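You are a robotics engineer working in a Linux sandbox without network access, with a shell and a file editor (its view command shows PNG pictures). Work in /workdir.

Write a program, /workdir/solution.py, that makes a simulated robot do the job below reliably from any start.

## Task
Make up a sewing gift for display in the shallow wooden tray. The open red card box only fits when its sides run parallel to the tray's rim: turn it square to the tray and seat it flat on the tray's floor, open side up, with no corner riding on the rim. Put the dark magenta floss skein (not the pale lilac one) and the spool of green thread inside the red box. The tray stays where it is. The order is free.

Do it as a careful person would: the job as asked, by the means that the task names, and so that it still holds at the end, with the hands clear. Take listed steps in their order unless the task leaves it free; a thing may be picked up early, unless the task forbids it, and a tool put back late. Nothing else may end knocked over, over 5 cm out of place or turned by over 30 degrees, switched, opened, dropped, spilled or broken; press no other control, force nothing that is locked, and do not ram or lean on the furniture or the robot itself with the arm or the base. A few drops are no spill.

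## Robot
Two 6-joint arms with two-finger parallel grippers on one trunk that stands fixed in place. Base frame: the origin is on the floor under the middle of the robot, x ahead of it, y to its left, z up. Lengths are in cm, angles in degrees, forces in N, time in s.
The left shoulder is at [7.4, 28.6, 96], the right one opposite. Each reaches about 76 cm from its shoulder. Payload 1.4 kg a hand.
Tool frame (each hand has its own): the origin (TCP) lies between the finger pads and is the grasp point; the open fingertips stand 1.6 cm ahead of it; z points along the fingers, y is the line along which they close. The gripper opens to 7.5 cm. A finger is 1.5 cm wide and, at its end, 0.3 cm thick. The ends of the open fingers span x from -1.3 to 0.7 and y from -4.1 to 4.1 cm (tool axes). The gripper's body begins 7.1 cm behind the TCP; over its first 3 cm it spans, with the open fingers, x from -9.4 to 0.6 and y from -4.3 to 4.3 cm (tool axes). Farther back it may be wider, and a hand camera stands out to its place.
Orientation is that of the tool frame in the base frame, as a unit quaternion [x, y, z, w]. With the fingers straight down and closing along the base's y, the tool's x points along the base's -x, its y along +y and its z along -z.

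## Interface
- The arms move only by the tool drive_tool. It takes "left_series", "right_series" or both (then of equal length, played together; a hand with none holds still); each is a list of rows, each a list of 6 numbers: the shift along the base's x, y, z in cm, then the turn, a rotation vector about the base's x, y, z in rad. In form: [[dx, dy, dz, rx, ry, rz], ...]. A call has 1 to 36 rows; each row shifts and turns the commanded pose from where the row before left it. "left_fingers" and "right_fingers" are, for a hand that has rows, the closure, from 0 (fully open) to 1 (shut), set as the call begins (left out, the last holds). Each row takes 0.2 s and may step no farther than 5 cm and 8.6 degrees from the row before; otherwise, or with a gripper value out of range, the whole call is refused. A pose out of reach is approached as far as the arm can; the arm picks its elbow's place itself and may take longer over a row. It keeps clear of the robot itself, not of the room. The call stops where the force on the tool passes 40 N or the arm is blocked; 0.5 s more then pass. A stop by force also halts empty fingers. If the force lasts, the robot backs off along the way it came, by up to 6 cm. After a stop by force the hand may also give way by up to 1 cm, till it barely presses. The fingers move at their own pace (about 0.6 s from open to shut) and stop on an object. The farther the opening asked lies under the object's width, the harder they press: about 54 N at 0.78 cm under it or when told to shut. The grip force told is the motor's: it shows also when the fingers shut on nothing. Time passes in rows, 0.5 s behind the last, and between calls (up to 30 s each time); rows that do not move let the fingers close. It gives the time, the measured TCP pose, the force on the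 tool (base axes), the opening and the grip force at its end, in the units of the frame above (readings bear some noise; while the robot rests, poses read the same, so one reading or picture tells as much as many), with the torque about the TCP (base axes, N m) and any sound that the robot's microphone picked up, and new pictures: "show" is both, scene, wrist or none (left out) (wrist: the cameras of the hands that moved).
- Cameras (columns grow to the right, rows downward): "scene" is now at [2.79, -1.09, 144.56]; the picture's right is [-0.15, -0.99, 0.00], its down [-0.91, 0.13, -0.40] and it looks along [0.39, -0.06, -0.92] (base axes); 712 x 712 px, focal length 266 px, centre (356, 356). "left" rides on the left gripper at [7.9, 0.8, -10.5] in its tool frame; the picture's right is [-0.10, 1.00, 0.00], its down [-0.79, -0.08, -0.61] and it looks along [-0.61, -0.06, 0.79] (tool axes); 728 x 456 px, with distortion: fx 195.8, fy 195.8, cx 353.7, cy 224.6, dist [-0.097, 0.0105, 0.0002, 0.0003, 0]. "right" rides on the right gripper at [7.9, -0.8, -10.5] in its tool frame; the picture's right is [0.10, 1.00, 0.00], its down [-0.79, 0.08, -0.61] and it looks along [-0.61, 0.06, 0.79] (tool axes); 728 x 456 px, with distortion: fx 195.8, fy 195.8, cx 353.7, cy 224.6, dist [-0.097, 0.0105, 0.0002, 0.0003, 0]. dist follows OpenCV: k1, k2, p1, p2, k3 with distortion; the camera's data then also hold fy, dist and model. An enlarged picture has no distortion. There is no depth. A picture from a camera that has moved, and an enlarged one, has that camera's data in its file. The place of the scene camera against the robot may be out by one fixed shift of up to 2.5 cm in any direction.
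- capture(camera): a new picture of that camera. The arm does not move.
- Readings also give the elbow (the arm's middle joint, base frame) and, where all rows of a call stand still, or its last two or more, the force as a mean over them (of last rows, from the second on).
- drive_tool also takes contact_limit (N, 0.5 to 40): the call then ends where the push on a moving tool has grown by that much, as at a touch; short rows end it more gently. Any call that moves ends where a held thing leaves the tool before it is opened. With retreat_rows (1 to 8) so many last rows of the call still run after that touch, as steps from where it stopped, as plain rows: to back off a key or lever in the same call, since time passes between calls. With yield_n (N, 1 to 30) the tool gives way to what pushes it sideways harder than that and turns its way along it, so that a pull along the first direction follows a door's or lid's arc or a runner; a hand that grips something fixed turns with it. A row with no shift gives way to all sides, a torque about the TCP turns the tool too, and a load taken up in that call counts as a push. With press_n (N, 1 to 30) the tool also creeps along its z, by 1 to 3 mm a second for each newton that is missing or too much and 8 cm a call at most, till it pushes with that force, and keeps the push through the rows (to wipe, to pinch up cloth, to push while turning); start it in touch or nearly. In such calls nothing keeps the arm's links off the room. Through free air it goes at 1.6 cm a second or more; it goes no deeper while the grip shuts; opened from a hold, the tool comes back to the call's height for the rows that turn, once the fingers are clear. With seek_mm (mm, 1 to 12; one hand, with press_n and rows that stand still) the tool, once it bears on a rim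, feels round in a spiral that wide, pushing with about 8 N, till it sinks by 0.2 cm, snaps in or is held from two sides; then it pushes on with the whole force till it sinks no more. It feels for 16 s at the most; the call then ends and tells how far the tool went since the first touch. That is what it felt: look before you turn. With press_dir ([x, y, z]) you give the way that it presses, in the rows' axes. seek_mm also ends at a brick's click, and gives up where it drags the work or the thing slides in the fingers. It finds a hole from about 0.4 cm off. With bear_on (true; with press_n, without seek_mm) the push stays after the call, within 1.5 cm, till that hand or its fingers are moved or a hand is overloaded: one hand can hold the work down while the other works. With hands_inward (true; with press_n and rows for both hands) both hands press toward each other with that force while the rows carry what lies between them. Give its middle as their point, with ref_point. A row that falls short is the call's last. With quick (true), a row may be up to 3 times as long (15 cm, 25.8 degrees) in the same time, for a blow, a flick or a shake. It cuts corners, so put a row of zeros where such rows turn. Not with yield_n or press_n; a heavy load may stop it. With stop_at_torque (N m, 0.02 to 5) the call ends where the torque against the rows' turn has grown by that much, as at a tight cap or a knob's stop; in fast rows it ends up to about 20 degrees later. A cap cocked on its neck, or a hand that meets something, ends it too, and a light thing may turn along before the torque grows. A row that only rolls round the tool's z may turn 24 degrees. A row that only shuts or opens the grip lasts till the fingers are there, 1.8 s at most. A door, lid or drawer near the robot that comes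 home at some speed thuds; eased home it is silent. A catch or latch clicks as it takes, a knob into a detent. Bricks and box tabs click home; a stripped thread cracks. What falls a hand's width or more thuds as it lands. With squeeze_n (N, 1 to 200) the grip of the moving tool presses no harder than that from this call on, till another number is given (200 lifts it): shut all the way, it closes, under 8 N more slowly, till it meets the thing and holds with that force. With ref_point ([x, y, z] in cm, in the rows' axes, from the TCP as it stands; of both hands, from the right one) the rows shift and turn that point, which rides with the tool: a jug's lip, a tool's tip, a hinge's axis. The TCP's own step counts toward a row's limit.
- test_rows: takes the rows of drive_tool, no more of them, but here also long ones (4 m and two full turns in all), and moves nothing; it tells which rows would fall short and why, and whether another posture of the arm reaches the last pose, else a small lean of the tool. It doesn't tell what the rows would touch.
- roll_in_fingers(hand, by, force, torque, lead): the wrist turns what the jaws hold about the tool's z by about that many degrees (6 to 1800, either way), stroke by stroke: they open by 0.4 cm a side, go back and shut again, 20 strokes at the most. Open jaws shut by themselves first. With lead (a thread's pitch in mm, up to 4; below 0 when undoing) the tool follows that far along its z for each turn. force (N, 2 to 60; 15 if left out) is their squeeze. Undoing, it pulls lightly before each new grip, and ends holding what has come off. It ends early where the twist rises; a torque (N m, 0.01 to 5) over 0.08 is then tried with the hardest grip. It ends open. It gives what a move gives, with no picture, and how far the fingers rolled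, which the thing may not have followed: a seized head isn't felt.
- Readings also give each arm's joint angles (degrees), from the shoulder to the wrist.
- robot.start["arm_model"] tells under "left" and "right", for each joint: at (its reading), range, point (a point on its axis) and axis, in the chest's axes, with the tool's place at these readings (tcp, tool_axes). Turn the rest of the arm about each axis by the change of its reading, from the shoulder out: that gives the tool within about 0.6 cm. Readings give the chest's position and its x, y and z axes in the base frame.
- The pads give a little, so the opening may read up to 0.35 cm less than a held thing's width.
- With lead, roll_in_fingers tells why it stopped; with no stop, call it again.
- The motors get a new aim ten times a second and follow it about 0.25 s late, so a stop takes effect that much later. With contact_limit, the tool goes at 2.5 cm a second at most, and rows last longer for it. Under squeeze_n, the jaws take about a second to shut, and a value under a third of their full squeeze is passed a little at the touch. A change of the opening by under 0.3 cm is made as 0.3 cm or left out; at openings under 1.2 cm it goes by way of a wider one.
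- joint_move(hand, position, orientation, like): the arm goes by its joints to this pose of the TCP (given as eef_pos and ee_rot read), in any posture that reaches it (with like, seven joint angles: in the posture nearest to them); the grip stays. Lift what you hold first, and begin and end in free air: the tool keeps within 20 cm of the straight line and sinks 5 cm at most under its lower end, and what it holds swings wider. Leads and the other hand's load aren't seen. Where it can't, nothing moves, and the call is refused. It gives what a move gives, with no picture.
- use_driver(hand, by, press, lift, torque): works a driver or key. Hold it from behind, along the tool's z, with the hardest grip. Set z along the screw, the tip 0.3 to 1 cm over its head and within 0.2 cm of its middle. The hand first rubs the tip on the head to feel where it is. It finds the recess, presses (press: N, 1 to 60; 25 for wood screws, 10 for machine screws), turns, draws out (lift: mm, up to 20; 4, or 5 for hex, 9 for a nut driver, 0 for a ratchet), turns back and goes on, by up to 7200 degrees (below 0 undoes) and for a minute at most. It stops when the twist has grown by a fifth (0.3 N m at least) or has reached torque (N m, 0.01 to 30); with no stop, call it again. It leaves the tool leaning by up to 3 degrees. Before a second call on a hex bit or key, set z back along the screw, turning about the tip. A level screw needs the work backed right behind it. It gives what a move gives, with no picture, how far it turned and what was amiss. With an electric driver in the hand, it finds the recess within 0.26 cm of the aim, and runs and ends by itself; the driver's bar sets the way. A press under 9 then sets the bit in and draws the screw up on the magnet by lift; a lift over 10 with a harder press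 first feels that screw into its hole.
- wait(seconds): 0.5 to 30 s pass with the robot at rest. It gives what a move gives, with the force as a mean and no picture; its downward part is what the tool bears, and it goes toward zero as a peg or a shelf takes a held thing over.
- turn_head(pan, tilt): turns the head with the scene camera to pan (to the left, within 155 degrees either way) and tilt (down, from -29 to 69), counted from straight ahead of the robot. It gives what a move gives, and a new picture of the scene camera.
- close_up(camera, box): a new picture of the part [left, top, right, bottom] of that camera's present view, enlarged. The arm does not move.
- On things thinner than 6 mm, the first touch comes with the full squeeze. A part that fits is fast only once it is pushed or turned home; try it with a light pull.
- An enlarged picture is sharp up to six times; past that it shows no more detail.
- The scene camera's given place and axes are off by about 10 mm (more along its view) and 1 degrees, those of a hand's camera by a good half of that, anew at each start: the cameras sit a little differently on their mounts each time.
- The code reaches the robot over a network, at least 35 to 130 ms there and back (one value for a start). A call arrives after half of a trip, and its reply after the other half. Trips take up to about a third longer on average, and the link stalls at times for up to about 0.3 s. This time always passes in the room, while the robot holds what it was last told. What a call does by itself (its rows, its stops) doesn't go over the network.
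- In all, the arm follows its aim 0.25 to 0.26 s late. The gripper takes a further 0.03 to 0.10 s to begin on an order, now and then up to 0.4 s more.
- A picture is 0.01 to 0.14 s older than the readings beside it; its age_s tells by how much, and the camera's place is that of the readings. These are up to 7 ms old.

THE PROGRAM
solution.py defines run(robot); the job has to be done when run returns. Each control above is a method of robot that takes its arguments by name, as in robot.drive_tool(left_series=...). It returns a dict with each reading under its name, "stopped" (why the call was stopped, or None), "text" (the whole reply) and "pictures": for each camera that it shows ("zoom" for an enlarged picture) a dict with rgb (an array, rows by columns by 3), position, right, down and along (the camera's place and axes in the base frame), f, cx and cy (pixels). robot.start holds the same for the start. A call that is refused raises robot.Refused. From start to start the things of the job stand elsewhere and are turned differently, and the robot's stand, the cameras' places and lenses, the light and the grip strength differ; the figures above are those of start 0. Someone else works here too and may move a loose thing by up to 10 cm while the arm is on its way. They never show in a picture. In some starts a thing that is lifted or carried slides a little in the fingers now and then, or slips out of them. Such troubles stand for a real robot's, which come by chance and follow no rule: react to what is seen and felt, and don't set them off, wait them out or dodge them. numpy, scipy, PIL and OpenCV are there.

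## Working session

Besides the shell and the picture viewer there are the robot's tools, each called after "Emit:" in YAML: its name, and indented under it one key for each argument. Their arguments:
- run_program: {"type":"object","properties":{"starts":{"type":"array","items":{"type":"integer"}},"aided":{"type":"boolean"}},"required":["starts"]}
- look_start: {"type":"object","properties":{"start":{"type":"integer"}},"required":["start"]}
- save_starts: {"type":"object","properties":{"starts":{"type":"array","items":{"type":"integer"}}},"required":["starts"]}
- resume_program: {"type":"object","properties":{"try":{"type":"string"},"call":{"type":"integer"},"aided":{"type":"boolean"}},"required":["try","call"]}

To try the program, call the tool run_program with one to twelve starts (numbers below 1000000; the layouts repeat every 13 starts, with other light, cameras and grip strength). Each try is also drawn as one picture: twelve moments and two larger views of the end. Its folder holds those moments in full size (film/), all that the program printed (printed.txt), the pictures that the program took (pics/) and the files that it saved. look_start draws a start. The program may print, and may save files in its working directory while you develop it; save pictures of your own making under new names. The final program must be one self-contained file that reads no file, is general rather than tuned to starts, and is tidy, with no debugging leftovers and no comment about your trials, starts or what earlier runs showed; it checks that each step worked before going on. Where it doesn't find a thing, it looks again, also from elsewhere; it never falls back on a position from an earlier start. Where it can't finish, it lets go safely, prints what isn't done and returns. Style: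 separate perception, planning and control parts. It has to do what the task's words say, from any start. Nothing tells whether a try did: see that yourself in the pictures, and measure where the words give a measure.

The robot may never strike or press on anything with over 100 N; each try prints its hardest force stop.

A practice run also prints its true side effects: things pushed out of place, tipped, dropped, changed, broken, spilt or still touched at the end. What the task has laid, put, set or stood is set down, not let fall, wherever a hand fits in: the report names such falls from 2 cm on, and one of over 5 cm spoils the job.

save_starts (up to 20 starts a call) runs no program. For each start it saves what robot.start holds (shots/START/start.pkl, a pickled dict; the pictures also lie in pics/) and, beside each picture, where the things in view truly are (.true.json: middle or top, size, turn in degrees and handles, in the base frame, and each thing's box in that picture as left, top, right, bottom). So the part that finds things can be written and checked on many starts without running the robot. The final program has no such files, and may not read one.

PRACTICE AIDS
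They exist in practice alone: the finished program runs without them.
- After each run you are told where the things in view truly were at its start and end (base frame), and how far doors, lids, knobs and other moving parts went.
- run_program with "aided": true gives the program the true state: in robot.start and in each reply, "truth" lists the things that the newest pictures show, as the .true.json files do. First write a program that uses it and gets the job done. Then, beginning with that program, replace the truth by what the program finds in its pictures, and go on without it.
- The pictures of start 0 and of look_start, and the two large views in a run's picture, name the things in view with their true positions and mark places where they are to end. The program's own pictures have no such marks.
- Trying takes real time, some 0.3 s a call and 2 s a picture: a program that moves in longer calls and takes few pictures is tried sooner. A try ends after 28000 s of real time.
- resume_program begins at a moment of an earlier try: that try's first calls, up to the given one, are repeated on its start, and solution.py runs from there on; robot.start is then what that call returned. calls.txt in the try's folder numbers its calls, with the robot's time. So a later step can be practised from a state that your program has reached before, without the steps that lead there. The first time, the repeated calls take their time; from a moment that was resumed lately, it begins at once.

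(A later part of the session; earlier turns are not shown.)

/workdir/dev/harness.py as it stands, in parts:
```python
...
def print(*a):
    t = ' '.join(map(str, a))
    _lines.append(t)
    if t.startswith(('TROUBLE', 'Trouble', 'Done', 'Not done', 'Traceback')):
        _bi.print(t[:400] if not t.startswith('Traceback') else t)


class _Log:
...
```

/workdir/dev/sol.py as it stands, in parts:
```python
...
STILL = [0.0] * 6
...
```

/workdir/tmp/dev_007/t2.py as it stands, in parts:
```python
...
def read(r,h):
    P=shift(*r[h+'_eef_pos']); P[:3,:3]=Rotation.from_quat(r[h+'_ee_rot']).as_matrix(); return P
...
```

Emit:
run_program:
  starts: [52,53,54,55,56,57,58,59,60,61,62,63]
  aided: true

```text
start 52: the program ran to its end; ended at 225 s after 133 calls; force stops 0; side effects: none; picture: runs/012_start52/film.png
truly, at the start (base frame, cm): red gift box middle [45.9, -28.7, 77.7], turned -78.0 degrees; floss tray top [53.5, -1.0, 76.3], turned -90.0 degrees; magenta floss skein middle [48.7, 22.9, 76.7], turned 6.0 degrees; red gift box top [45.9, -28.7, 76.1], turned -78.0 degrees; thread spool middle [42.7, -16.0, 78.1], turned 58.0 degrees; floss tray middle [53.5, -1.0, 77.1], turned -90.0 degrees; order card middle [39.5, -82.5, 76.0], turned -93.0 degrees
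truly, at the end (base frame, cm): red gift box middle [53.1, -1.2, 78.1], turned -90.0 degrees; floss tray top [53.4, -1.0, 76.3], turned -90.0 degrees; magenta floss skein middle [53.8, -1.1, 77.2], turned -5.0 degrees; red gift box top [53.1, -1.2, 76.5], turned -90.0 degrees; thread spool middle [50.7, -4.5, 78.7], turned 57.0 degrees
truly, parts that move: seed bead organiser lid turns from 0 (shut) to 180 (open) degrees: 180 at the start, 180 to 180 on the way, 180 at the end; lint roller drum turns from 0 (shut) to 360 (open) degrees: -0 at the start, -0 to -0 on the way, -0 at the end; cut bead organiser lid turns from 0 (shut) to 180 (open) degrees: 180 at the start, 180 to 180 on the way, 180 at the end; spray bottle trigger turns from 0 (shut) to 20 (open) degrees: -0 at the start, -0 to -0 on the way, -0 at the end; light box power button slides from 0 (shut) to 2 (open) mm: -0 at the start, -0 to -0 on the way, -0 at the end; small hoop thumbscrew turns from 0 (shut) to 1440 (open) degrees: 0 at the start, 0 to 0 on the way, 0 at the end
Done: the box is seated in the tray, with the skein and the spool in it.

start 53: the program ran to its end; ended at 255 s after 153 calls; force stops 0; side effects: none; picture: runs/012_start53/film.png
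truly, at the start (base frame, cm): red gift box middle [44.7, -31.4, 77.7], turned 37.0 degrees; floss tray top [44.7, 11.1, 76.3], turned -110.0 degrees; magenta floss skein middle [45.4, 36.4, 76.7], turned 28.0 degrees; red gift box top [44.7, -31.4, 76.1], turned 37.0 degrees; thread spool middle [47.8, -17.9, 78.1], turned 27.0 degrees; floss tray middle [44.7, 11.1, 77.1], turned -110.0 degrees; order card middle [39.5, -77.5, 76.0], turned -93.0 degrees
truly, at the end (base frame, cm): red gift box middle [45.2, 11.7, 78.1], turned 70.0 degrees; floss tray top [44.7, 11.1, 76.3], turned -110.0 degrees; magenta floss skein middle [45.1, 11.9, 77.2], turned 79.0 degrees; red gift box top [45.2, 11.7, 76.5], turned 70.0 degrees; thread spool middle [46.0, 7.1, 78.7], turned 21.0 degrees; floss tray middle [44.7, 11.1, 77.1], turned -110.0 degrees; order card middle [39.5, -77.5, 76.0], turned -93.0 degrees
truly, parts that move: seed bead organiser lid turns from 0 (shut) to 180 (open) degrees: 180 at the start, 180 to 180 on the way, 180 at the end; lint roller drum turns from 0 (shut) to 360 (open) degrees: -0 at the start, -0 to -0 on the way, -0 at the end; cut bead organiser lid turns from 0 (shut) to 180 (open) degrees: 180 at the start, 180 to 180 on the way, 180 at the end; spray bottle trigger turns from 0 (shut) to 20 (open) degrees: -0 at the start, -0 to -0 on the way, -0 at the end; small hoop thumbscrew turns from 0 (shut) to 1440 (open) degrees: 0 at the start, 0 to 0 on the way, 0 at the end; light box power button slides from 0 (shut) to 2 (open) mm: -0 at the start, -0 to -0 on the way, -0 at the end
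Trouble with the skein: the skein is no longer where it was. Looking again.
Done: the box is seated in the tray, with the skein and the spool in it.

start 54: the program ran to its end; ended at 242 s after 143 calls; force stops 0; side effects: none; picture: runs/012_start54/film.png
truly, at the start (base frame, cm): red gift box middle [42.1, -22.3, 77.7], turned 30.0 degrees; floss tray top [53.5, 4.0, 76.3], turned -90.0 degrees; magenta floss skein middle [44.7, 36.0, 76.7], turned 45.0 degrees; red gift box top [42.1, -22.3, 76.1], turned 30.0 degrees; thread spool middle [40.2, 5.3, 78.1], turned 19.0 degrees; floss tray middle [53.5, 4.0, 77.1], turned -90.0 degrees; order card middle [39.5, -77.5, 76.0], turned -93.0 degrees; brown gift box lid middle [52.5, -78.0, 79.0], turned -90.0 degrees
truly, at the end (base frame, cm): red gift box middle [53.3, 4.3, 78.1], turned 90.0 degrees; magenta floss skein middle [53.7, 4.4, 77.2], turned -5.0 degrees; thread spool middle [49.4, 4.6, 78.7], turned 20.0 degrees; order card middle [39.5, -77.5, 76.0], turned -93.0 degrees
truly, parts that move: seed bead organiser lid turns from 0 (shut) to 180 (open) degrees: 180 at the start, 180 to 180 on the way, 180 at the end; lint roller drum turns from 0 (shut) to 360 (open) degrees: -0 at the start, -0 to -0 on the way, -0 at the end; cut bead organiser lid turns from 0 (shut) to 180 (open) degrees: 180 at the start, 180 to 180 on the way, 180 at the end; spray bottle trigger turns from 0 (shut) to 20 (open) degrees: -0 at the start, -0 to -0 on the way, -0 at the end; light box power button slides from 0 (shut) to 2 (open) mm: -0 at the start, -0 to -0 on the way, -0 at the end
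Done: the box is seated in the tray, with the skein and the spool in it.

start 55: the program ran to its end; ended at 240 s after 147 calls; force stops 0; side effects: none; picture: runs/012_start55/film.png
truly, at the start (base frame, cm): red gift box middle [48.7, -31.4, 77.7], turned 99.0 degrees; floss tray top [58.5, -1.0, 76.3], turned -90.0 degrees; magenta floss skein middle [57.9, 26.4, 76.7], turned -160.0 degrees; red gift box top [48.7, -31.4, 76.1], turned 99.0 degrees; thread spool middle [50.7, -16.5, 78.1], turned 141.0 degrees; floss tray middle [58.5, -1.0, 77.1], turned -90.0 degrees; order card middle [44.5, -82.5, 76.0], turned -93.0 degrees
truly, at the end (base frame, cm): red gift box middle [58.8, -1.2, 78.1], turned 90.0 degrees; floss tray top [58.5, -1.0, 76.3], turned -90.0 degrees; magenta floss skein middle [59.4, -1.6, 77.2], turned 168.0 degrees; red gift box top [58.8, -1.2, 76.5], turned 90.0 degrees; thread spool middle [56.0, -4.5, 78.7], turned 141.0 degrees
truly, parts that move: cut bead organiser lid turns from 0 (shut) to 180 (open) degrees: 180 at the start, 180 to 180 on the way, 180 at the end; seed bead organiser lid turns from 0 (shut) to 180 (open) degrees: 180 at the start, 180 to 180 on the way, 180 at the end; light box power button slides from 0 (shut) to 2 (open) mm: -0 at the start, -0 to -0 on the way, -0 at the end; lint roller drum turns from 0 (shut) to 360 (open) degrees: -0 at the start, -0 to -0 on the way, -0 at the end
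Done: the box is seated in the tray, with the skein and the spool in it.

start 56: the program ran to its end; ended at 244 s after 140 calls; force stops 0; side effects: none; picture: runs/012_start56/film.png
truly, at the start (base frame, cm): red gift box middle [47.6, -22.4, 77.7], turned 40.0 degrees; floss tray top [55.8, 3.6, 76.3], turned 1.0 degrees; magenta floss skein middle [47.7, 29.4, 76.7], turned -112.0 degrees; red gift box top [47.6, -22.4, 76.1], turned 40.0 degrees; thread spool middle [40.7, 6.0, 78.1], turned -21.0 degrees; floss tray middle [55.8, 3.6, 77.1], turned 1.0 degrees; order card middle [44.5, -72.5, 76.0], turned -93.0 degrees
truly, at the end (base frame, cm): red gift box middle [56.7, 3.6, 78.1], turned 180.0 degrees; floss tray top [55.8, 3.6, 76.3], turned 1.0 degrees; magenta floss skein middle [57.0, 3.5, 77.2], turned -95.0 degrees; red gift box top [56.7, 3.6, 76.5], turned 180.0 degrees; thread spool middle [53.2, 6.4, 78.7], turned -20.0 degrees; order card middle [44.5, -72.5, 76.0], turned -93.0 degrees; brown gift box lid middle [57.5, -73.0, 79.0], turned -90.0 degrees
truly, parts that move: seed bead organiser lid turns from 0 (shut) to 180 (open) degrees: 180 at the start, 180 to 180 on the way, 180 at the end; cut bead organiser lid turns from 0 (shut) to 180 (open) degrees: 180 at the start, 180 to 180 on the way, 180 at the end; spray bottle trigger turns from 0 (shut) to 20 (open) degrees: -0 at the start, -0 to -0 on the way, -0 at the end
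Done: the box is seated in the tray, with the skein and the spool in it.

start 57: the program ran to its end; ended at 265 s after 159 calls; force stops 0; side effects: none; picture: runs/012_start57/film.png
truly, at the start (base frame, cm): red gift box middle [47.0, -30.6, 77.7], turned 23.0 degrees; floss tray top [52.8, 4.2, 76.3], turned -92.0 degrees; magenta floss skein middle [54.0, 36.7, 76.7], turned 58.0 degrees; red gift box top [47.0, -30.6, 76.1], turned 23.0 degrees; thread spool middle [36.3, -17.2, 78.1], turned 79.0 degrees; floss tray middle [52.8, 4.2, 77.1], turned -92.0 degrees
truly, at the end (base frame, cm): red gift box middle [52.6, 4.9, 78.1], turned 87.0 degrees; floss tray top [52.8, 4.2, 76.3], turned -92.0 degrees; magenta floss skein middle [52.7, 5.1, 77.2], turned 93.0 degrees; red gift box top [52.6, 4.9, 76.5], turned 87.0 degrees; thread spool middle [49.9, 9.0, 78.7], turned 73.0 degrees; order card middle [39.5, -77.5, 76.0], turned -93.0 degrees
truly, parts that move: seed bead organiser lid turns from 0 (shut) to 180 (open) degrees: 180 at the start, 180 to 180 on the way, 180 at the end; lint roller drum turns from 0 (shut) to 360 (open) degrees: -0 at the start, -0 to -0 on the way, -0 at the end; cut bead organiser lid turns from 0 (shut) to 180 (open) degrees: 180 at the start, 180 to 180 on the way, 180 at the end; spray bottle trigger turns from 0 (shut) to 20 (open) degrees: -0 at the start, -0 to -0 on the way, -0 at the end; light box power button slides from 0 (shut) to 2 (open) mm: -0 at the start, -0 to -0 on the way, -0 at the end; small hoop thumbscrew turns from 0 (shut) to 1440 (open) degrees: 0 at the start, 0 to 0 on the way, 0 at the end
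Trouble with the skein: the skein is no longer where it was. Looking again.
Done: the box is seated in the tray, with the skein and the spool in it.

start 58: the program ran to its end; ended at 261 s after 150 calls; force stops 0; side effects: none; picture: runs/012_start58/film.png
truly, at the start (base frame, cm): red gift box middle [50.6, -24.5, 77.7], turned -74.0 degrees; floss tray top [43.4, 10.5, 76.3], turned -35.0 degrees; magenta floss skein middle [55.5, 37.2, 76.7], turned -4.0 degrees; red gift box top [50.6, -24.5, 76.1], turned -74.0 degrees; thread spool middle [43.3, -5.5, 78.1], turned 4.0 degrees; floss tray middle [43.4, 10.5, 77.1], turned -35.0 degrees; order card middle [39.5, -77.5, 76.0], turned -93.0 degrees
truly, at the end (base frame, cm): red gift box middle [44.0, 10.0, 78.1], turned -35.0 degrees; floss tray top [43.4, 10.5, 76.3], turned -35.0 degrees; magenta floss skein middle [44.1, 10.0, 77.2], turned -29.0 degrees; red gift box top [44.0, 10.0, 76.5], turned -35.0 degrees; thread spool middle [39.4, 9.7, 78.7], turned -3.0 degrees; order card middle [39.5, -77.5, 76.0], turned -93.0 degrees; floss tray middle [43.4, 10.5, 77.1], turned -35.0 degrees
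truly, parts that move: seed bead organiser lid turns from 0 (shut) to 180 (open) degrees: 180 at the start, 180 to 180 on the way, 180 at the end; lint roller drum turns from 0 (shut) to 360 (open) degrees: -0 at the start, -0 to -0 on the way, -0 at the end; cut bead organiser lid turns from 0 (shut) to 180 (open) degrees: 180 at the start, 180 to 180 on the way, 180 at the end; spray bottle trigger turns from 0 (shut) to 20 (open) degrees: -0 at the start, -0 to -0 on the way, -0 at the end; small hoop thumbscrew turns from 0 (shut) to 1440 (open) degrees: 0 at the start, 0 to 0 on the way, 0 at the end; light box power button slides from 0 (shut) to 2 (open) mm: -0 at the start, -0 to -0 on the way, -0 at the end
Done: the box is seated in the tray, with the skein and the spool in it.

start 59: the program ran to its end; ended at 223 s after 135 calls; force stops 0; side effects: none; picture: runs/012_start59/film.png
truly, at the start (base frame, cm): red gift box middle [44.9, -33.3, 77.7], turned -31.0 degrees; floss tray top [53.5, -1.0, 76.3], turned -90.0 degrees; magenta floss skein middle [49.7, 28.7, 76.7], turned 170.0 degrees; red gift box top [44.9, -33.3, 76.1], turned -31.0 degrees; thread spool middle [37.4, -7.2, 78.1], turned -128.0 degrees; floss tray middle [53.5, -1.0, 77.1], turned -90.0 degrees
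truly, at the end (base frame, cm): red gift box middle [53.9, -0.9, 78.1], turned -90.0 degrees; floss tray top [53.5, -1.0, 76.3], turned -90.0 degrees; magenta floss skein middle [54.1, -1.0, 77.2], turned 175.0 degrees; red gift box top [53.9, -0.9, 76.5], turned -90.0 degrees; thread spool middle [51.3, -4.6, 78.7], turned -127.0 degrees
truly, parts that move: seed bead organiser lid turns from 0 (shut) to 180 (open) degrees: 180 at the start, 180 to 180 on the way, 180 at the end; lint roller drum turns from 0 (shut) to 360 (open) degrees: -0 at the start, -0 to -0 on the way, -0 at the end; cut bead organiser lid turns from 0 (shut) to 180 (open) degrees: 180 at the start, 180 to 180 on the way, 180 at the end; spray bottle trigger turns from 0 (shut) to 20 (open) degrees: -0 at the start, -0 to -0 on the way, -0 at the end; light box power button slides from 0 (shut) to 2 (open) mm: -0 at the start, -0 to -0 on the way, -0 at the end; small hoop thumbscrew turns from 0 (shut) to 1440 (open) degrees: 0 at the start, 0 to 0 on the way, 0 at the end
Done: the box is seated in the tray, with the skein and the spool in it.

start 60: the program ran to its end; ended at 238 s after 147 calls; force stops 0; side effects: none; picture: runs/012_start60/film.png
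truly, at the start (base frame, cm): red gift box middle [45.9, -26.8, 77.7], turned -34.0 degrees; floss tray top [53.5, -1.0, 76.3], turned -90.0 degrees; magenta floss skein middle [49.4, 31.6, 76.7], turned -32.0 degrees; red gift box top [45.9, -26.8, 76.1], turned -34.0 degrees; thread spool middle [42.0, 3.2, 78.1], turned -137.0 degrees; floss tray middle [53.5, -1.0, 77.1], turned -90.0 degrees
truly, at the end (base frame, cm): red gift box middle [53.1, -1.1, 78.1], turned -90.0 degrees; floss tray top [53.5, -1.0, 76.3], turned -90.0 degrees; magenta floss skein middle [53.6, -1.1, 77.2], turned -2.0 degrees; red gift box top [53.1, -1.1, 76.5], turned -90.0 degrees; thread spool middle [49.1, -1.3, 78.7], turned -137.0 degrees
truly, parts that move: seed bead organiser lid turns from 0 (shut) to 180 (open) degrees: 180 at the start, 180 to 180 on the way, 180 at the end; lint roller drum turns from 0 (shut) to 360 (open) degrees: -0 at the start, -0 to -0 on the way, -0 at the end; cut bead organiser lid turns from 0 (shut) to 180 (open) degrees: 180 at the start, 180 to 180 on the way, 180 at the end; spray bottle trigger turns from 0 (shut) to 20 (open) degrees: -0 at the start, -0 to -0 on the way, -0 at the end; light box power button slides from 0 (shut) to 2 (open) mm: -0 at the start, -0 to -0 on the way, -0 at the end
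Done: the box is seated in the tray, with the skein and the spool in it.

start 61: the program ran to its end; ended at 240 s after 139 calls; force stops 0; side effects: none; picture: runs/012_start61/film.png
truly, at the start (base frame, cm): red gift box middle [53.5, -33.2, 77.7], turned -159.0 degrees; floss tray top [51.5, 3.3, 76.3], turned -150.0 degrees; magenta floss skein middle [65.7, 29.7, 76.7], turned 69.0 degrees; red gift box top [53.5, -33.2, 76.1], turned -159.0 degrees; thread spool middle [54.7, -14.0, 78.1], turned 36.0 degrees; floss tray middle [51.5, 3.3, 77.1], turned -150.0 degrees
truly, at the end (base frame, cm): red gift box middle [51.9, 3.0, 78.1], turned -150.0 degrees; floss tray top [51.5, 3.2, 76.3], turned -150.0 degrees; magenta floss skein middle [52.5, 3.1, 77.2], turned 36.0 degrees; red gift box top [51.9, 3.0, 76.5], turned -150.0 degrees; thread spool middle [49.7, -1.1, 78.7], turned 35.0 degrees
truly, parts that move: cut bead organiser lid turns from 0 (shut) to 180 (open) degrees: 180 at the start, 180 to 180 on the way, 180 at the end; seed bead organiser lid turns from 0 (shut) to 180 (open) degrees: 180 at the start, 180 to 180 on the way, 180 at the end; light box power button slides from 0 (shut) to 2 (open) mm: -0 at the start, -0 to -0 on the way, -0 at the end; small hoop thumbscrew turns from 0 (shut) to 1440 (open) degrees: 0 at the start, 0 to 0 on the way, 0 at the end; lint roller drum turns from 0 (shut) to 360 (open) degrees: -0 at the start, -0 to -0 on the way, -0 at the end
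Done: the box is seated in the tray, with the skein and the spool in it.

start 62: the program ran to its end; ended at 272 s after 166 calls; force stops 0; side effects: none; picture: runs/012_start62/film.png
truly, at the start (base frame, cm): red gift box middle [49.3, -22.2, 77.7], turned -113.0 degrees; floss tray top [53.5, 4.0, 76.3], turned -90.0 degrees; magenta floss skein middle [46.3, 27.4, 76.7], turned -136.0 degrees; red gift box top [49.3, -22.2, 76.1], turned -113.0 degrees; thread spool middle [36.9, -17.5, 78.1], turned -124.0 degrees; floss tray middle [53.5, 4.0, 77.1], turned -90.0 degrees; order card middle [39.5, -77.5, 76.0], turned -93.0 degrees; brown gift box lid middle [52.5, -78.0, 79.0], turned -90.0 degrees
truly, at the end (base frame, cm): red gift box middle [53.4, 4.4, 78.1], turned -91.0 degrees; floss tray top [53.4, 4.0, 76.3], turned -90.0 degrees; magenta floss skein middle [53.9, 3.9, 77.2], turned 174.0 degrees; red gift box top [53.4, 4.4, 76.5], turned -91.0 degrees; thread spool middle [50.2, 1.0, 78.7], turned -141.0 degrees; order card middle [39.5, -77.5, 76.0], turned -93.0 degrees
truly, parts that move: seed bead organiser lid turns from 0 (shut) to 180 (open) degrees: 180 at the start, 180 to 180 on the way, 180 at the end; lint roller drum turns from 0 (shut) to 360 (open) degrees: -0 at the start, -0 to -0 on the way, -0 at the end; cut bead organiser lid turns from 0 (shut) to 180 (open) degrees: 180 at the start, 180 to 180 on the way, 180 at the end; spray bottle trigger turns from 0 (shut) to 20 (open) degrees: -0 at the start, -0 to -0 on the way, -0 at the end; light box power button slides from 0 (shut) to 2 (open) mm: -0 at the start, -0 to -0 on the way, -0 at the end; small hoop thumbscrew turns from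 0 (shut) to 1440 (open) degrees: 0 at the start, 0 to 0 on the way, 0 at the end
Trouble with the box: the box is no longer where it was. Looking again.
Done: the box is seated in the tray, with the skein and the spool in it.

start 63: the program ran to its end; ended at 236 s after 145 calls; force stops 0; side effects: none; picture: runs/012_start63/film.png
truly, at the start (base frame, cm): red gift box middle [51.4, -33.3, 77.7], turned -82.0 degrees; floss tray top [53.5, 4.0, 76.3], turned -90.0 degrees; magenta floss skein middle [46.1, 27.9, 76.7], turned -173.0 degrees; red gift box top [51.4, -33.3, 76.1], turned -82.0 degrees; thread spool middle [41.5, 9.2, 78.1], turned -92.0 degrees; floss tray middle [53.5, 4.0, 77.1], turned -90.0 degrees; order card middle [39.5, -77.5, 76.0], turned -93.0 degrees; brown gift box lid middle [52.5, -78.0, 79.0], turned -90.0 degrees
truly, at the end (base frame, cm): red gift box middle [53.9, 4.3, 78.1], turned -90.0 degrees; magenta floss skein middle [54.4, 4.2, 77.2], turned 175.0 degrees; thread spool middle [49.8, 4.3, 78.7], turned -92.0 degrees; order card middle [39.5, -77.5, 76.0], turned -93.0 degrees
truly, parts that move: seed bead organiser lid turns from 0 (shut) to 180 (open) degrees: 180 at the start, 180 to 180 on the way, 180 at the end; lint roller drum turns from 0 (shut) to 360 (open) degrees: -0 at the start, -0 to -0 on the way, -0 at the end; cut bead organiser lid turns from 0 (shut) to 180 (open) degrees: 180 at the start, 180 to 180 on the way, 180 at the end; spray bottle trigger turns from 0 (shut) to 20 (open) degrees: -0 at the start, -0 to -0 on the way, -0 at the end; light box power button slides from 0 (shut) to 2 (open) mm: -0 at the start, -0 to -0 on the way, -0 at the end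; small hoop thumbscrew turns from 0 (shut) to 1440 (open) degrees: 0 at the start, 0 to 0 on the way, 0 at the end
Done: the box is seated in the tray, with the skein and the spool in it.
```

```bash
cd /workdir; python3 dev/audit.py 012; cat dev/audit.py; python3 dev/audit.py 009 | cut -c1-400
```

```text
012_start52 maxF 9 
012_start53 maxF 9 #77   magenta floss skein moved [ 3.9 -4.6  0. ] y25.0 t1 | #81 Trouble with the skein: the skein is no longer where it was. Looking again.
012_start54 maxF 13 
012_start55 maxF 10 
012_start56 maxF 11 
012_start57 maxF 12 #79   magenta floss skein moved [-8.4 -0.5  0. ] y61.0 t1 | #86 Trouble with the skein: the skein is no longer where it was. Looking again.
012_start58 maxF 9 
012_start59 maxF 15 
012_start60 maxF 11 
012_start61 maxF 10 
012_start62 maxF 14 #35   red gift box moved [-0.8  5.9  0. ] y-113.0 t0 | #38 Trouble with the box: the box is no longer where it was. Looking again.
012_start63 maxF 14 
# troubles against truth
import sys,glob,re,pickle,numpy as np
for d in sorted(glob.glob('/workdir/runs/%s_*'%sys.argv[1]),key=lambda d:int(re.search(r'start(\d+)',d).group(1))):
    L=pickle.load(open(d+'/log.pkl','rb')); n=0; ev=[]
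    for l in open(d+'/trace.txt'):
        m=re.match(r'\s+#(\d+)',l)
        if m: n=int(m.group(1))
        if l.startswith(('Trouble','Traceback','Not done')): ev.append((n,l.strip()[:200]))
    pos={}; held=False; w={'left':7.5,'right':7.5}
    for n,(name,a,r) in enumerate(L):
        for s in w: w[s]=r.get(s+'_grip_force',w[s] if n else 0)
        if name=='drive_tool' and max(w.values())>5: held=True; pos={k:v for k,v in pos.items() if k=='floss tray'}
        for t in r.get('truth',[]):
            if 'centre' not in t or t['name'][:3] not in('red','flo','mag','thr') or max(w.values())>5: continue
            p=np.array(t['centre']); o=pos.get(t['name'])
            if o is not None and np.linalg.norm(p-o)>0.35: ev.append((n,'  %s moved %s y%s t%s'%(t['name'],(p-o).round(1),t['yaw'],t['tilt'])))
            if o is None or np.linalg.norm(p-o)>0.35: pos[t['name']]=p
    F=max(np.linalg.norm(r[s+'_contact_force']) for _,_,r in L for s in w if s+'_contact_force' in r)
    print(d.split('/')[-1],'maxF %.0f'%F,' | '.join('#%d %s'%e for e in sorted(ev)))
009_start20 maxF 13 #29   red gift box moved [0.5 8.3 0. ] y-30.0 t0 | #34 Trouble with the box: the box does not show where it was. Looking again. | #117   magenta floss skein moved [-0.7  0.3  0. ] y173.0 t1
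009_start21 maxF 11 #27   red gift box moved [1.8 6.  0. ] y-38.0 t0 | #31 Trouble with the box: the box does not show where it was. Looking again.
009_start22 maxF 13 #69   magenta floss skein moved [ 7.3 -5.4  0. ] y58.0 t1 | #72 Trouble with the skein: the skein does not show where it was. Looking again.
009_start23 maxF 12 
009_start24 maxF 13 #27   red gift box moved [0.9 6.2 0. ] y-86.0 t0 | #30 Trouble with the box: the box is no longer where it was. Looking again.
009_start25 maxF 12 #93   magenta floss skein moved [-0.5  0.2  0. ] y166.0 t1
009_start26 maxF 11 #68   magenta floss skein moved [-3.8  3.6  0. ] y7.0 t1
009_start27 maxF 15 
009_start28 maxF 12 #45 Trouble with the box: the box is not in the hand as it should be. Looking again. | #74 Trouble with the box: the box is not in the hand as it should be. Looking again. | #107 Trouble with the box: the box is not in the hand as it should be. Looking again.
009_start29 maxF 9 #61 Trouble with the box: the box is not in the hand as it should be. Looking again.
009_start30 maxF 16 #82 Trouble with the skein: the left hand was stopped: stopped in row 1 (left hand): the force on the tool passed its limit at 40 N (the readings are from after the stop); the commanded pose is now the me | #113   magenta floss skein moved [-0.5  0.2 -0.1] y-97.0 t1 | #113   red gift box moved [-0.5  0.2  0. ] y-179.0 t0
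009_start31 maxF 10 #83   floss tray moved [-1.3 -0.3  0. ] y-93.0 t0
```

```bash
cd /workdir; cat > dev/inject.py <<'EOF'


# ---- practice: let a carried thing fall once ----
_inj = {}
_bring = bring


def bring(name, *a, **k):
    if _inj.get('name') == name and 'armed' not in _inj:
        _inj['armed'] = True
    return _bring(name, *a, **k)


_getattr = _Log.__getattr__


def _injecting(s, name):
    call = _getattr(s, name)
    if not _inj:
        dice = np.random.default_rng(int(abs(s.start['left_eef_pos'][0] * 1e4 + s.start['right_eef_pos'][1] * 1e2)))
        _inj.update(name=dice.choice(_NAMES), part=dice.uniform(*_PART))
        _bi.print('inject', _inj)
    if name != 'drive_tool':
        return call

    def drive(**a):
        h = 'left' if 'left_series' in a else 'right'
        rows = a[h + '_series']
        if _inj.get('armed') and 'contact_limit' not in a and np.linalg.norm(np.sum(rows, 0)[:2]) > 3:
            _inj['armed'] = False
            call(**{**a, h + '_series': rows[:max(1, int(len(rows) * _inj['part']))]})
            call(**{h + '_series': [STILL] * 5, h + '_fingers': 1 - {'box': 3, 'skein': 3.5, 'spool': 5}[_inj['name']] / 7.5})
            r = call(**{h + '_series': [STILL] * 4, h + '_fingers': 1.0})
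            return {**r, 'stopped': 'the held thing left the tool'}
        return call(**a)
    return drive


_Log.__getattr__ = _injecting
_NAMES, _PART = ['box', 'skein', 'spool'], (0.3, 0.8)
EOF
cat > dev/build.sh <<'EOF'
#!/bin/bash
cd /workdir; cat dev/p[1-9]_*.py > dev/sol.py
if [ "$1" = final ]; then cp dev/sol.py solution.py; elif [ "$1" = inject ]; then cat dev/sol.py dev/harness.py dev/inject.py > solution.py; else cat dev/sol.py dev/harness.py > solution.py; fi
python3 -c "import ast;ast.parse(open('/workdir/solution.py').read())" && python3 -m pyflakes dev/sol.py 2>/dev/null; wc -l dev/sol.py
EOF
dev/build.sh inject
```

```text
1590 dev/sol.py
```

Emit:
run_program:
  starts: [64,65,66,67,68,69,70,71,72]
  aided: true

```text
start 64: the program ran to its end; ended at 282 s after 172 calls; force stops 0; side effects: none; picture: runs/013_start64/film.png
truly, at the start (base frame, cm): red gift box middle [52.4, -26.6, 77.7], turned -106.0 degrees; floss tray top [53.1, -0.9, 76.3], turned 86.0 degrees; magenta floss skein middle [50.2, 28.3, 76.7], turned 130.0 degrees; red gift box top [52.4, -26.6, 76.1], turned -106.0 degrees; thread spool middle [40.5, -16.1, 78.1], turned 149.0 degrees; floss tray middle [53.1, -0.9, 77.1], turned 86.0 degrees; order card middle [39.5, -77.5, 76.0], turned -93.0 degrees
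truly, at the end (base frame, cm): red gift box middle [53.1, -0.6, 78.1], turned -94.0 degrees; floss tray top [53.1, -0.9, 76.3], turned 86.0 degrees; magenta floss skein middle [53.4, -0.5, 77.2], turned 171.0 degrees; red gift box top [53.1, -0.6, 76.5], turned -94.0 degrees; thread spool middle [50.2, -3.7, 78.7], turned 145.0 degrees; order card middle [39.5, -77.5, 76.0], turned -93.0 degrees
truly, parts that move: seed bead organiser lid turns from 0 (shut) to 180 (open) degrees: 180 at the start, 180 to 180 on the way, 180 at the end; lint roller drum turns from 0 (shut) to 360 (open) degrees: -0 at the start, -0 to -0 on the way, -0 at the end; cut bead organiser lid turns from 0 (shut) to 180 (open) degrees: 180 at the start, 180 to 180 on the way, 180 at the end; spray bottle trigger turns from 0 (shut) to 20 (open) degrees: -0 at the start, -0 to -0 on the way, -0 at the end; light box power button slides from 0 (shut) to 2 (open) mm: -0 at the start, -0 to -0 on the way, -0 at the end
inject {'name': np.str_('box'), 'part': 0.4045615794269515}
Trouble with the box: the right hand was stopped: the held thing left the tool. Looking again.
Done: the box is seated in the tray, with the skein and the spool in it.

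start 65: the program ran to its end; ended at 309 s after 181 calls; force stops 0; side effects: none; picture: runs/013_start65/film.png
truly, at the start (base frame, cm): red gift box middle [45.9, -28.7, 77.7], turned -78.0 degrees; floss tray top [53.5, -1.0, 76.3], turned -90.0 degrees; magenta floss skein middle [48.7, 22.9, 76.7], turned 6.0 degrees; red gift box top [45.9, -28.7, 76.1], turned -78.0 degrees; thread spool middle [42.7, -16.0, 78.1], turned 58.0 degrees; floss tray middle [53.5, -1.0, 77.1], turned -90.0 degrees
truly, at the end (base frame, cm): red gift box middle [53.6, -0.8, 78.1], turned -90.0 degrees; floss tray top [53.5, -1.0, 76.3], turned -90.0 degrees; magenta floss skein middle [53.9, -0.7, 77.2], turned -6.0 degrees; red gift box top [53.6, -0.8, 76.5], turned -90.0 degrees; thread spool middle [51.0, -4.1, 78.7], turned 58.0 degrees
truly, parts that move: seed bead organiser lid turns from 0 (shut) to 180 (open) degrees: 180 at the start, 180 to 180 on the way, 180 at the end; lint roller drum turns from 0 (shut) to 360 (open) degrees: -0 at the start, -0 to -0 on the way, -0 at the end; cut bead organiser lid turns from 0 (shut) to 180 (open) degrees: 180 at the start, 180 to 180 on the way, 180 at the end; light box power button slides from 0 (shut) to 2 (open) mm: -0 at the start, -0 to -0 on the way, -0 at the end; small hoop thumbscrew turns from 0 (shut) to 1440 (open) degrees: 0 at the start, 0 to 0 on the way, 0 at the end
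inject {'name': np.str_('box'), 'part': 0.3541721728566939}
Trouble with the box: the right hand was stopped: the held thing left the tool. Looking again.
Done: the box is seated in the tray, with the skein and the spool in it.

start 66: the program ran to its end; ended at 420 s after 232 calls; force stops 0; side effects: floss tray was pushed out of place; red gift box was dropped, not set down; red gift box was let fall 7 cm into its place; picture: runs/013_start66/film.png
truly, at the start (base frame, cm): red gift box middle [44.7, -31.4, 77.7], turned 37.0 degrees; floss tray top [44.7, 11.1, 76.3], turned -110.0 degrees; magenta floss skein middle [45.4, 36.4, 76.7], turned 28.0 degrees; red gift box top [44.7, -31.4, 76.1], turned 37.0 degrees; thread spool middle [47.8, -17.9, 78.1], turned 27.0 degrees; floss tray middle [44.7, 11.1, 77.1], turned -110.0 degrees; order card middle [39.5, -77.5, 76.0], turned -93.0 degrees
truly, at the end (base frame, cm): red gift box middle [49.1, 13.4, 78.1], turned 103.0 degrees; floss tray top [49.0, 12.7, 76.3], turned -78.0 degrees; magenta floss skein middle [49.1, 13.6, 77.2], turned 106.0 degrees; red gift box top [49.1, 13.4, 76.5], turned 103.0 degrees; thread spool middle [45.5, 15.7, 78.7], turned 20.0 degrees; order card middle [39.5, -77.5, 76.0], turned -93.0 degrees; floss tray middle [49.0, 12.7, 77.1], turned -78.0 degrees
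truly, parts that move: seed bead organiser lid turns from 0 (shut) to 180 (open) degrees: 180 at the start, 180 to 180 on the way, 180 at the end; lint roller drum turns from 0 (shut) to 360 (open) degrees: -0 at the start, -0 to -0 on the way, -0 at the end; cut bead organiser lid turns from 0 (shut) to 180 (open) degrees: 180 at the start, 180 to 180 on the way, 180 at the end; spray bottle trigger turns from 0 (shut) to 20 (open) degrees: -0 at the start, -0 to -0 on the way, -0 at the end; small hoop thumbscrew turns from 0 (shut) to 1440 (open) degrees: 0 at the start, 0 to 0 on the way, 0 at the end; light box power button slides from 0 (shut) to 2 (open) mm: -0 at the start, -0 to -0 on the way, -0 at the end
inject {'name': np.str_('skein'), 'part': 0.6629875857662599}
Trouble with the skein: the left hand was stopped: the held thing left the tool. Looking again.
Trouble with the skein: the left hand's camera does not show the box. Looking again.
Trouble with the skein: the left hand was stopped: stopped in row 1 (left hand): the held thing left the tool; the commanded pose is now the measured one. Looking again.
Trouble with the spool: the right hand does not get where it should. Looking again.
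Done: the box is seated in the tray, with the skein and the spool in it.

start 67: the program ran to its end; ended at 291 s after 165 calls; force stops 0; side effects: none; picture: runs/013_start67/film.png
truly, at the start (base frame, cm): red gift box middle [42.1, -22.3, 77.7], turned 30.0 degrees; floss tray top [53.5, 4.0, 76.3], turned -90.0 degrees; magenta floss skein middle [44.7, 36.0, 76.7], turned 45.0 degrees; red gift box top [42.1, -22.3, 76.1], turned 30.0 degrees; thread spool middle [40.2, 5.3, 78.1], turned 19.0 degrees; floss tray middle [53.5, 4.0, 77.1], turned -90.0 degrees; order card middle [39.5, -77.5, 76.0], turned -93.0 degrees; brown gift box lid middle [52.5, -78.0, 79.0], turned -90.0 degrees
truly, at the end (base frame, cm): red gift box middle [53.4, 4.2, 78.1], turned 89.0 degrees; magenta floss skein middle [54.1, 4.3, 77.2], turned -4.0 degrees; thread spool middle [49.8, 4.4, 78.7], turned 19.0 degrees; order card middle [39.5, -77.5, 76.0], turned -93.0 degrees
truly, parts that move: seed bead organiser lid turns from 0 (shut) to 180 (open) degrees: 180 at the start, 180 to 180 on the way, 180 at the end; lint roller drum turns from 0 (shut) to 360 (open) degrees: -0 at the start, -0 to -0 on the way, -0 at the end; cut bead organiser lid turns from 0 (shut) to 180 (open) degrees: 180 at the start, 180 to 180 on the way, 180 at the end; spray bottle trigger turns from 0 (shut) to 20 (open) degrees: -0 at the start, -0 to -0 on the way, -0 at the end; small hoop thumbscrew turns from 0 (shut) to 1440 (open) degrees: 0 at the start, 0 to 0 on the way, 0 at the end; light box power button slides from 0 (shut) to 2 (open) mm: -0 at the start, -0 to -0 on the way, -0 at the end
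inject {'name': np.str_('box'), 'part': 0.6537048473101565}
Trouble with the box: the right hand was stopped: the held thing left the tool. Looking again.
Done: the box is seated in the tray, with the skein and the spool in it.

start 68: the program ran to its end; ended at 321 s after 189 calls; force stops 0; side effects: none; picture: runs/013_start68/film.png
truly, at the start (base frame, cm): red gift box middle [48.7, -31.4, 77.7], turned 99.0 degrees; floss tray top [58.5, -1.0, 76.3], turned -90.0 degrees; magenta floss skein middle [57.9, 26.4, 76.7], turned -160.0 degrees; red gift box top [48.7, -31.4, 76.1], turned 99.0 degrees; thread spool middle [50.7, -16.5, 78.1], turned 141.0 degrees; floss tray middle [58.5, -1.0, 77.1], turned -90.0 degrees
truly, at the end (base frame, cm): red gift box middle [58.6, -1.2, 78.1], turned 90.0 degrees; floss tray top [58.5, -1.0, 76.3], turned -90.0 degrees; magenta floss skein middle [59.1, -1.7, 77.2], turned 171.0 degrees; red gift box top [58.6, -1.2, 76.5], turned 90.0 degrees; thread spool middle [55.3, -4.5, 78.7], turned 141.0 degrees
truly, parts that move: cut bead organiser lid turns from 0 (shut) to 180 (open) degrees: 180 at the start, 180 to 180 on the way, 180 at the end; seed bead organiser lid turns from 0 (shut) to 180 (open) degrees: 180 at the start, 180 to 180 on the way, 180 at the end; light box power button slides from 0 (shut) to 2 (open) mm: -0 at the start, -0 to -0 on the way, -0 at the end; lint roller drum turns from 0 (shut) to 360 (open) degrees: -0 at the start, -0 to -0 on the way, -0 at the end
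inject {'name': np.str_('box'), 'part': 0.5604452789634906}
Trouble with the box: the right hand was stopped: the held thing left the tool. Looking again.
Done: the box is seated in the tray, with the skein and the spool in it.

start 69: the program ran to its end; ended at 313 s after 172 calls; force stops 0; side effects: none; picture: runs/013_start69/film.png
truly, at the start (base frame, cm): red gift box middle [47.6, -22.4, 77.7], turned 40.0 degrees; floss tray top [55.8, 3.6, 76.3], turned 1.0 degrees; magenta floss skein middle [47.7, 29.4, 76.7], turned -112.0 degrees; red gift box top [47.6, -22.4, 76.1], turned 40.0 degrees; thread spool middle [40.7, 6.0, 78.1], turned -21.0 degrees; floss tray middle [55.8, 3.6, 77.1], turned 1.0 degrees; order card middle [44.5, -72.5, 76.0], turned -93.0 degrees
truly, at the end (base frame, cm): red gift box middle [57.2, 3.6, 78.1], turned -179.0 degrees; floss tray top [55.8, 3.6, 76.3], turned 1.0 degrees; magenta floss skein middle [57.3, 3.5, 77.2], turned -95.0 degrees; red gift box top [57.2, 3.6, 76.5], turned -179.0 degrees; thread spool middle [53.3, 6.4, 78.7], turned -20.0 degrees; order card middle [44.5, -72.5, 76.0], turned -93.0 degrees
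truly, parts that move: seed bead organiser lid turns from 0 (shut) to 180 (open) degrees: 180 at the start, 180 to 180 on the way, 180 at the end; cut bead organiser lid turns from 0 (shut) to 180 (open) degrees: 180 at the start, 180 to 180 on the way, 180 at the end; spray bottle trigger turns from 0 (shut) to 20 (open) degrees: -0 at the start, -0 to -0 on the way, -0 at the end
inject {'name': np.str_('box'), 'part': 0.5412090326782175}
Trouble with the box: the right hand was stopped: the held thing left the tool. Looking again.
Done: the box is seated in the tray, with the skein and the spool in it.

start 70: the program ran to its end; ended at 285 s after 165 calls; force stops 0; side effects: none; picture: runs/013_start70/film.png
truly, at the start (base frame, cm): red gift box middle [47.0, -30.6, 77.7], turned 23.0 degrees; floss tray top [52.8, 4.2, 76.3], turned -92.0 degrees; magenta floss skein middle [54.0, 36.7, 76.7], turned 58.0 degrees; red gift box top [47.0, -30.6, 76.1], turned 23.0 degrees; thread spool middle [36.3, -17.2, 78.1], turned 79.0 degrees; floss tray middle [52.8, 4.2, 77.1], turned -92.0 degrees; order card middle [39.5, -77.5, 76.0], turned -93.0 degrees; brown gift box lid middle [52.5, -78.0, 79.0], turned -90.0 degrees
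truly, at the end (base frame, cm): red gift box middle [53.3, 5.6, 78.1], turned 87.0 degrees; floss tray top [52.8, 4.2, 76.3], turned -93.0 degrees; magenta floss skein middle [53.2, 5.4, 77.2], turned -5.0 degrees; red gift box top [53.3, 5.6, 76.5], turned 87.0 degrees; thread spool middle [50.6, 2.4, 77.9], turned 150.0 degrees; order card middle [39.5, -77.5, 76.0], turned -93.0 degrees
truly, parts that move: seed bead organiser lid turns from 0 (shut) to 180 (open) degrees: 180 at the start, 180 to 180 on the way, 180 at the end; lint roller drum turns from 0 (shut) to 360 (open) degrees: -0 at the start, -0 to -0 on the way, -0 at the end; cut bead organiser lid turns from 0 (shut) to 180 (open) degrees: 180 at the start, 180 to 180 on the way, 180 at the end; spray bottle trigger turns from 0 (shut) to 20 (open) degrees: -0 at the start, -0 to -0 on the way, -0 at the end; light box power button slides from 0 (shut) to 2 (open) mm: -0 at the start, -0 to -0 on the way, -0 at the end
inject {'name': np.str_('spool'), 'part': 0.461684473509888}
Trouble with the spool: the right hand was stopped: the held thing left the tool. Looking again.
Done: the box is seated in the tray, with the skein and the spool in it.

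start 71: the program ran to its end; ended at 331 s after 198 calls; force stops 0; side effects: none; picture: runs/013_start71/film.png
truly, at the start (base frame, cm): red gift box middle [50.6, -24.5, 77.7], turned -74.0 degrees; floss tray top [43.4, 10.5, 76.3], turned -35.0 degrees; magenta floss skein middle [55.5, 37.2, 76.7], turned -4.0 degrees; red gift box top [50.6, -24.5, 76.1], turned -74.0 degrees; thread spool middle [43.3, -5.5, 78.1], turned 4.0 degrees; floss tray middle [43.4, 10.5, 77.1], turned -35.0 degrees; order card middle [39.5, -77.5, 76.0], turned -93.0 degrees; brown gift box lid middle [52.5, -78.0, 79.0], turned -90.0 degrees
truly, at the end (base frame, cm): red gift box middle [44.2, 9.8, 78.1], turned -35.0 degrees; floss tray top [43.4, 10.5, 76.3], turned -35.0 degrees; magenta floss skein middle [44.3, 9.9, 77.2], turned -27.0 degrees; red gift box top [44.2, 9.8, 76.5], turned -35.0 degrees; thread spool middle [39.7, 9.4, 78.7], turned -1.0 degrees; order card middle [39.5, -77.5, 76.0], turned -93.0 degrees; floss tray middle [43.4, 10.5, 77.1], turned -35.0 degrees
truly, parts that move: seed bead organiser lid turns from 0 (shut) to 180 (open) degrees: 180 at the start, 180 to 180 on the way, 180 at the end; lint roller drum turns from 0 (shut) to 360 (open) degrees: -0 at the start, -0 to -0 on the way, -0 at the end; cut bead organiser lid turns from 0 (shut) to 180 (open) degrees: 180 at the start, 180 to 180 on the way, 180 at the end; spray bottle trigger turns from 0 (shut) to 20 (open) degrees: -0 at the start, -0 to -0 on the way, -0 at the end; small hoop thumbscrew turns from 0 (shut) to 1440 (open) degrees: 0 at the start, 0 to 0 on the way, 0 at the end; light box power button slides from 0 (shut) to 2 (open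) mm: -0 at the start, -0 to -0 on the way, -0 at the end
inject {'name': np.str_('skein'), 'part': 0.5066379040704809}
Trouble with the box: the box does not show where it was. Looking again.
Trouble with the skein: the left hand was stopped: the held thing left the tool. Looking again.
Done: the box is seated in the tray, with the skein and the spool in it.

start 72: the program ran to its end; ended at 279 s after 164 calls; force stops 0; side effects: none; picture: runs/013_start72/film.png
truly, at the start (base frame, cm): red gift box middle [44.9, -33.3, 77.7], turned -31.0 degrees; floss tray top [53.5, -1.0, 76.3], turned -90.0 degrees; magenta floss skein middle [49.7, 28.7, 76.7], turned 170.0 degrees; red gift box top [44.9, -33.3, 76.1], turned -31.0 degrees; thread spool middle [37.4, -7.2, 78.1], turned -128.0 degrees; floss tray middle [53.5, -1.0, 77.1], turned -90.0 degrees; order card middle [39.5, -82.5, 76.0], turned -93.0 degrees
truly, at the end (base frame, cm): red gift box middle [53.1, -1.4, 78.1], turned -90.0 degrees; floss tray top [53.5, -1.0, 76.3], turned -90.0 degrees; magenta floss skein middle [52.6, -1.1, 77.2], turned 173.0 degrees; red gift box top [53.1, -1.4, 76.5], turned -90.0 degrees; thread spool middle [50.1, -5.3, 78.7], turned -129.0 degrees
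truly, parts that move: seed bead organiser lid turns from 0 (shut) to 180 (open) degrees: 180 at the start, 180 to 180 on the way, 180 at the end; lint roller drum turns from 0 (shut) to 360 (open) degrees: -0 at the start, -0 to -0 on the way, -0 at the end; cut bead organiser lid turns from 0 (shut) to 180 (open) degrees: 180 at the start, 180 to 180 on the way, 180 at the end; spray bottle trigger turns from 0 (shut) to 20 (open) degrees: -0 at the start, -0 to -0 on the way, -0 at the end; light box power button slides from 0 (shut) to 2 (open) mm: -0 at the start, -0 to -0 on the way, -0 at the end
inject {'name': np.str_('skein'), 'part': 0.5424033051186984}
Trouble with the skein: the left hand was stopped: the held thing left the tool. Looking again.
Done: the box is seated in the tray, with the skein and the spool in it.
```

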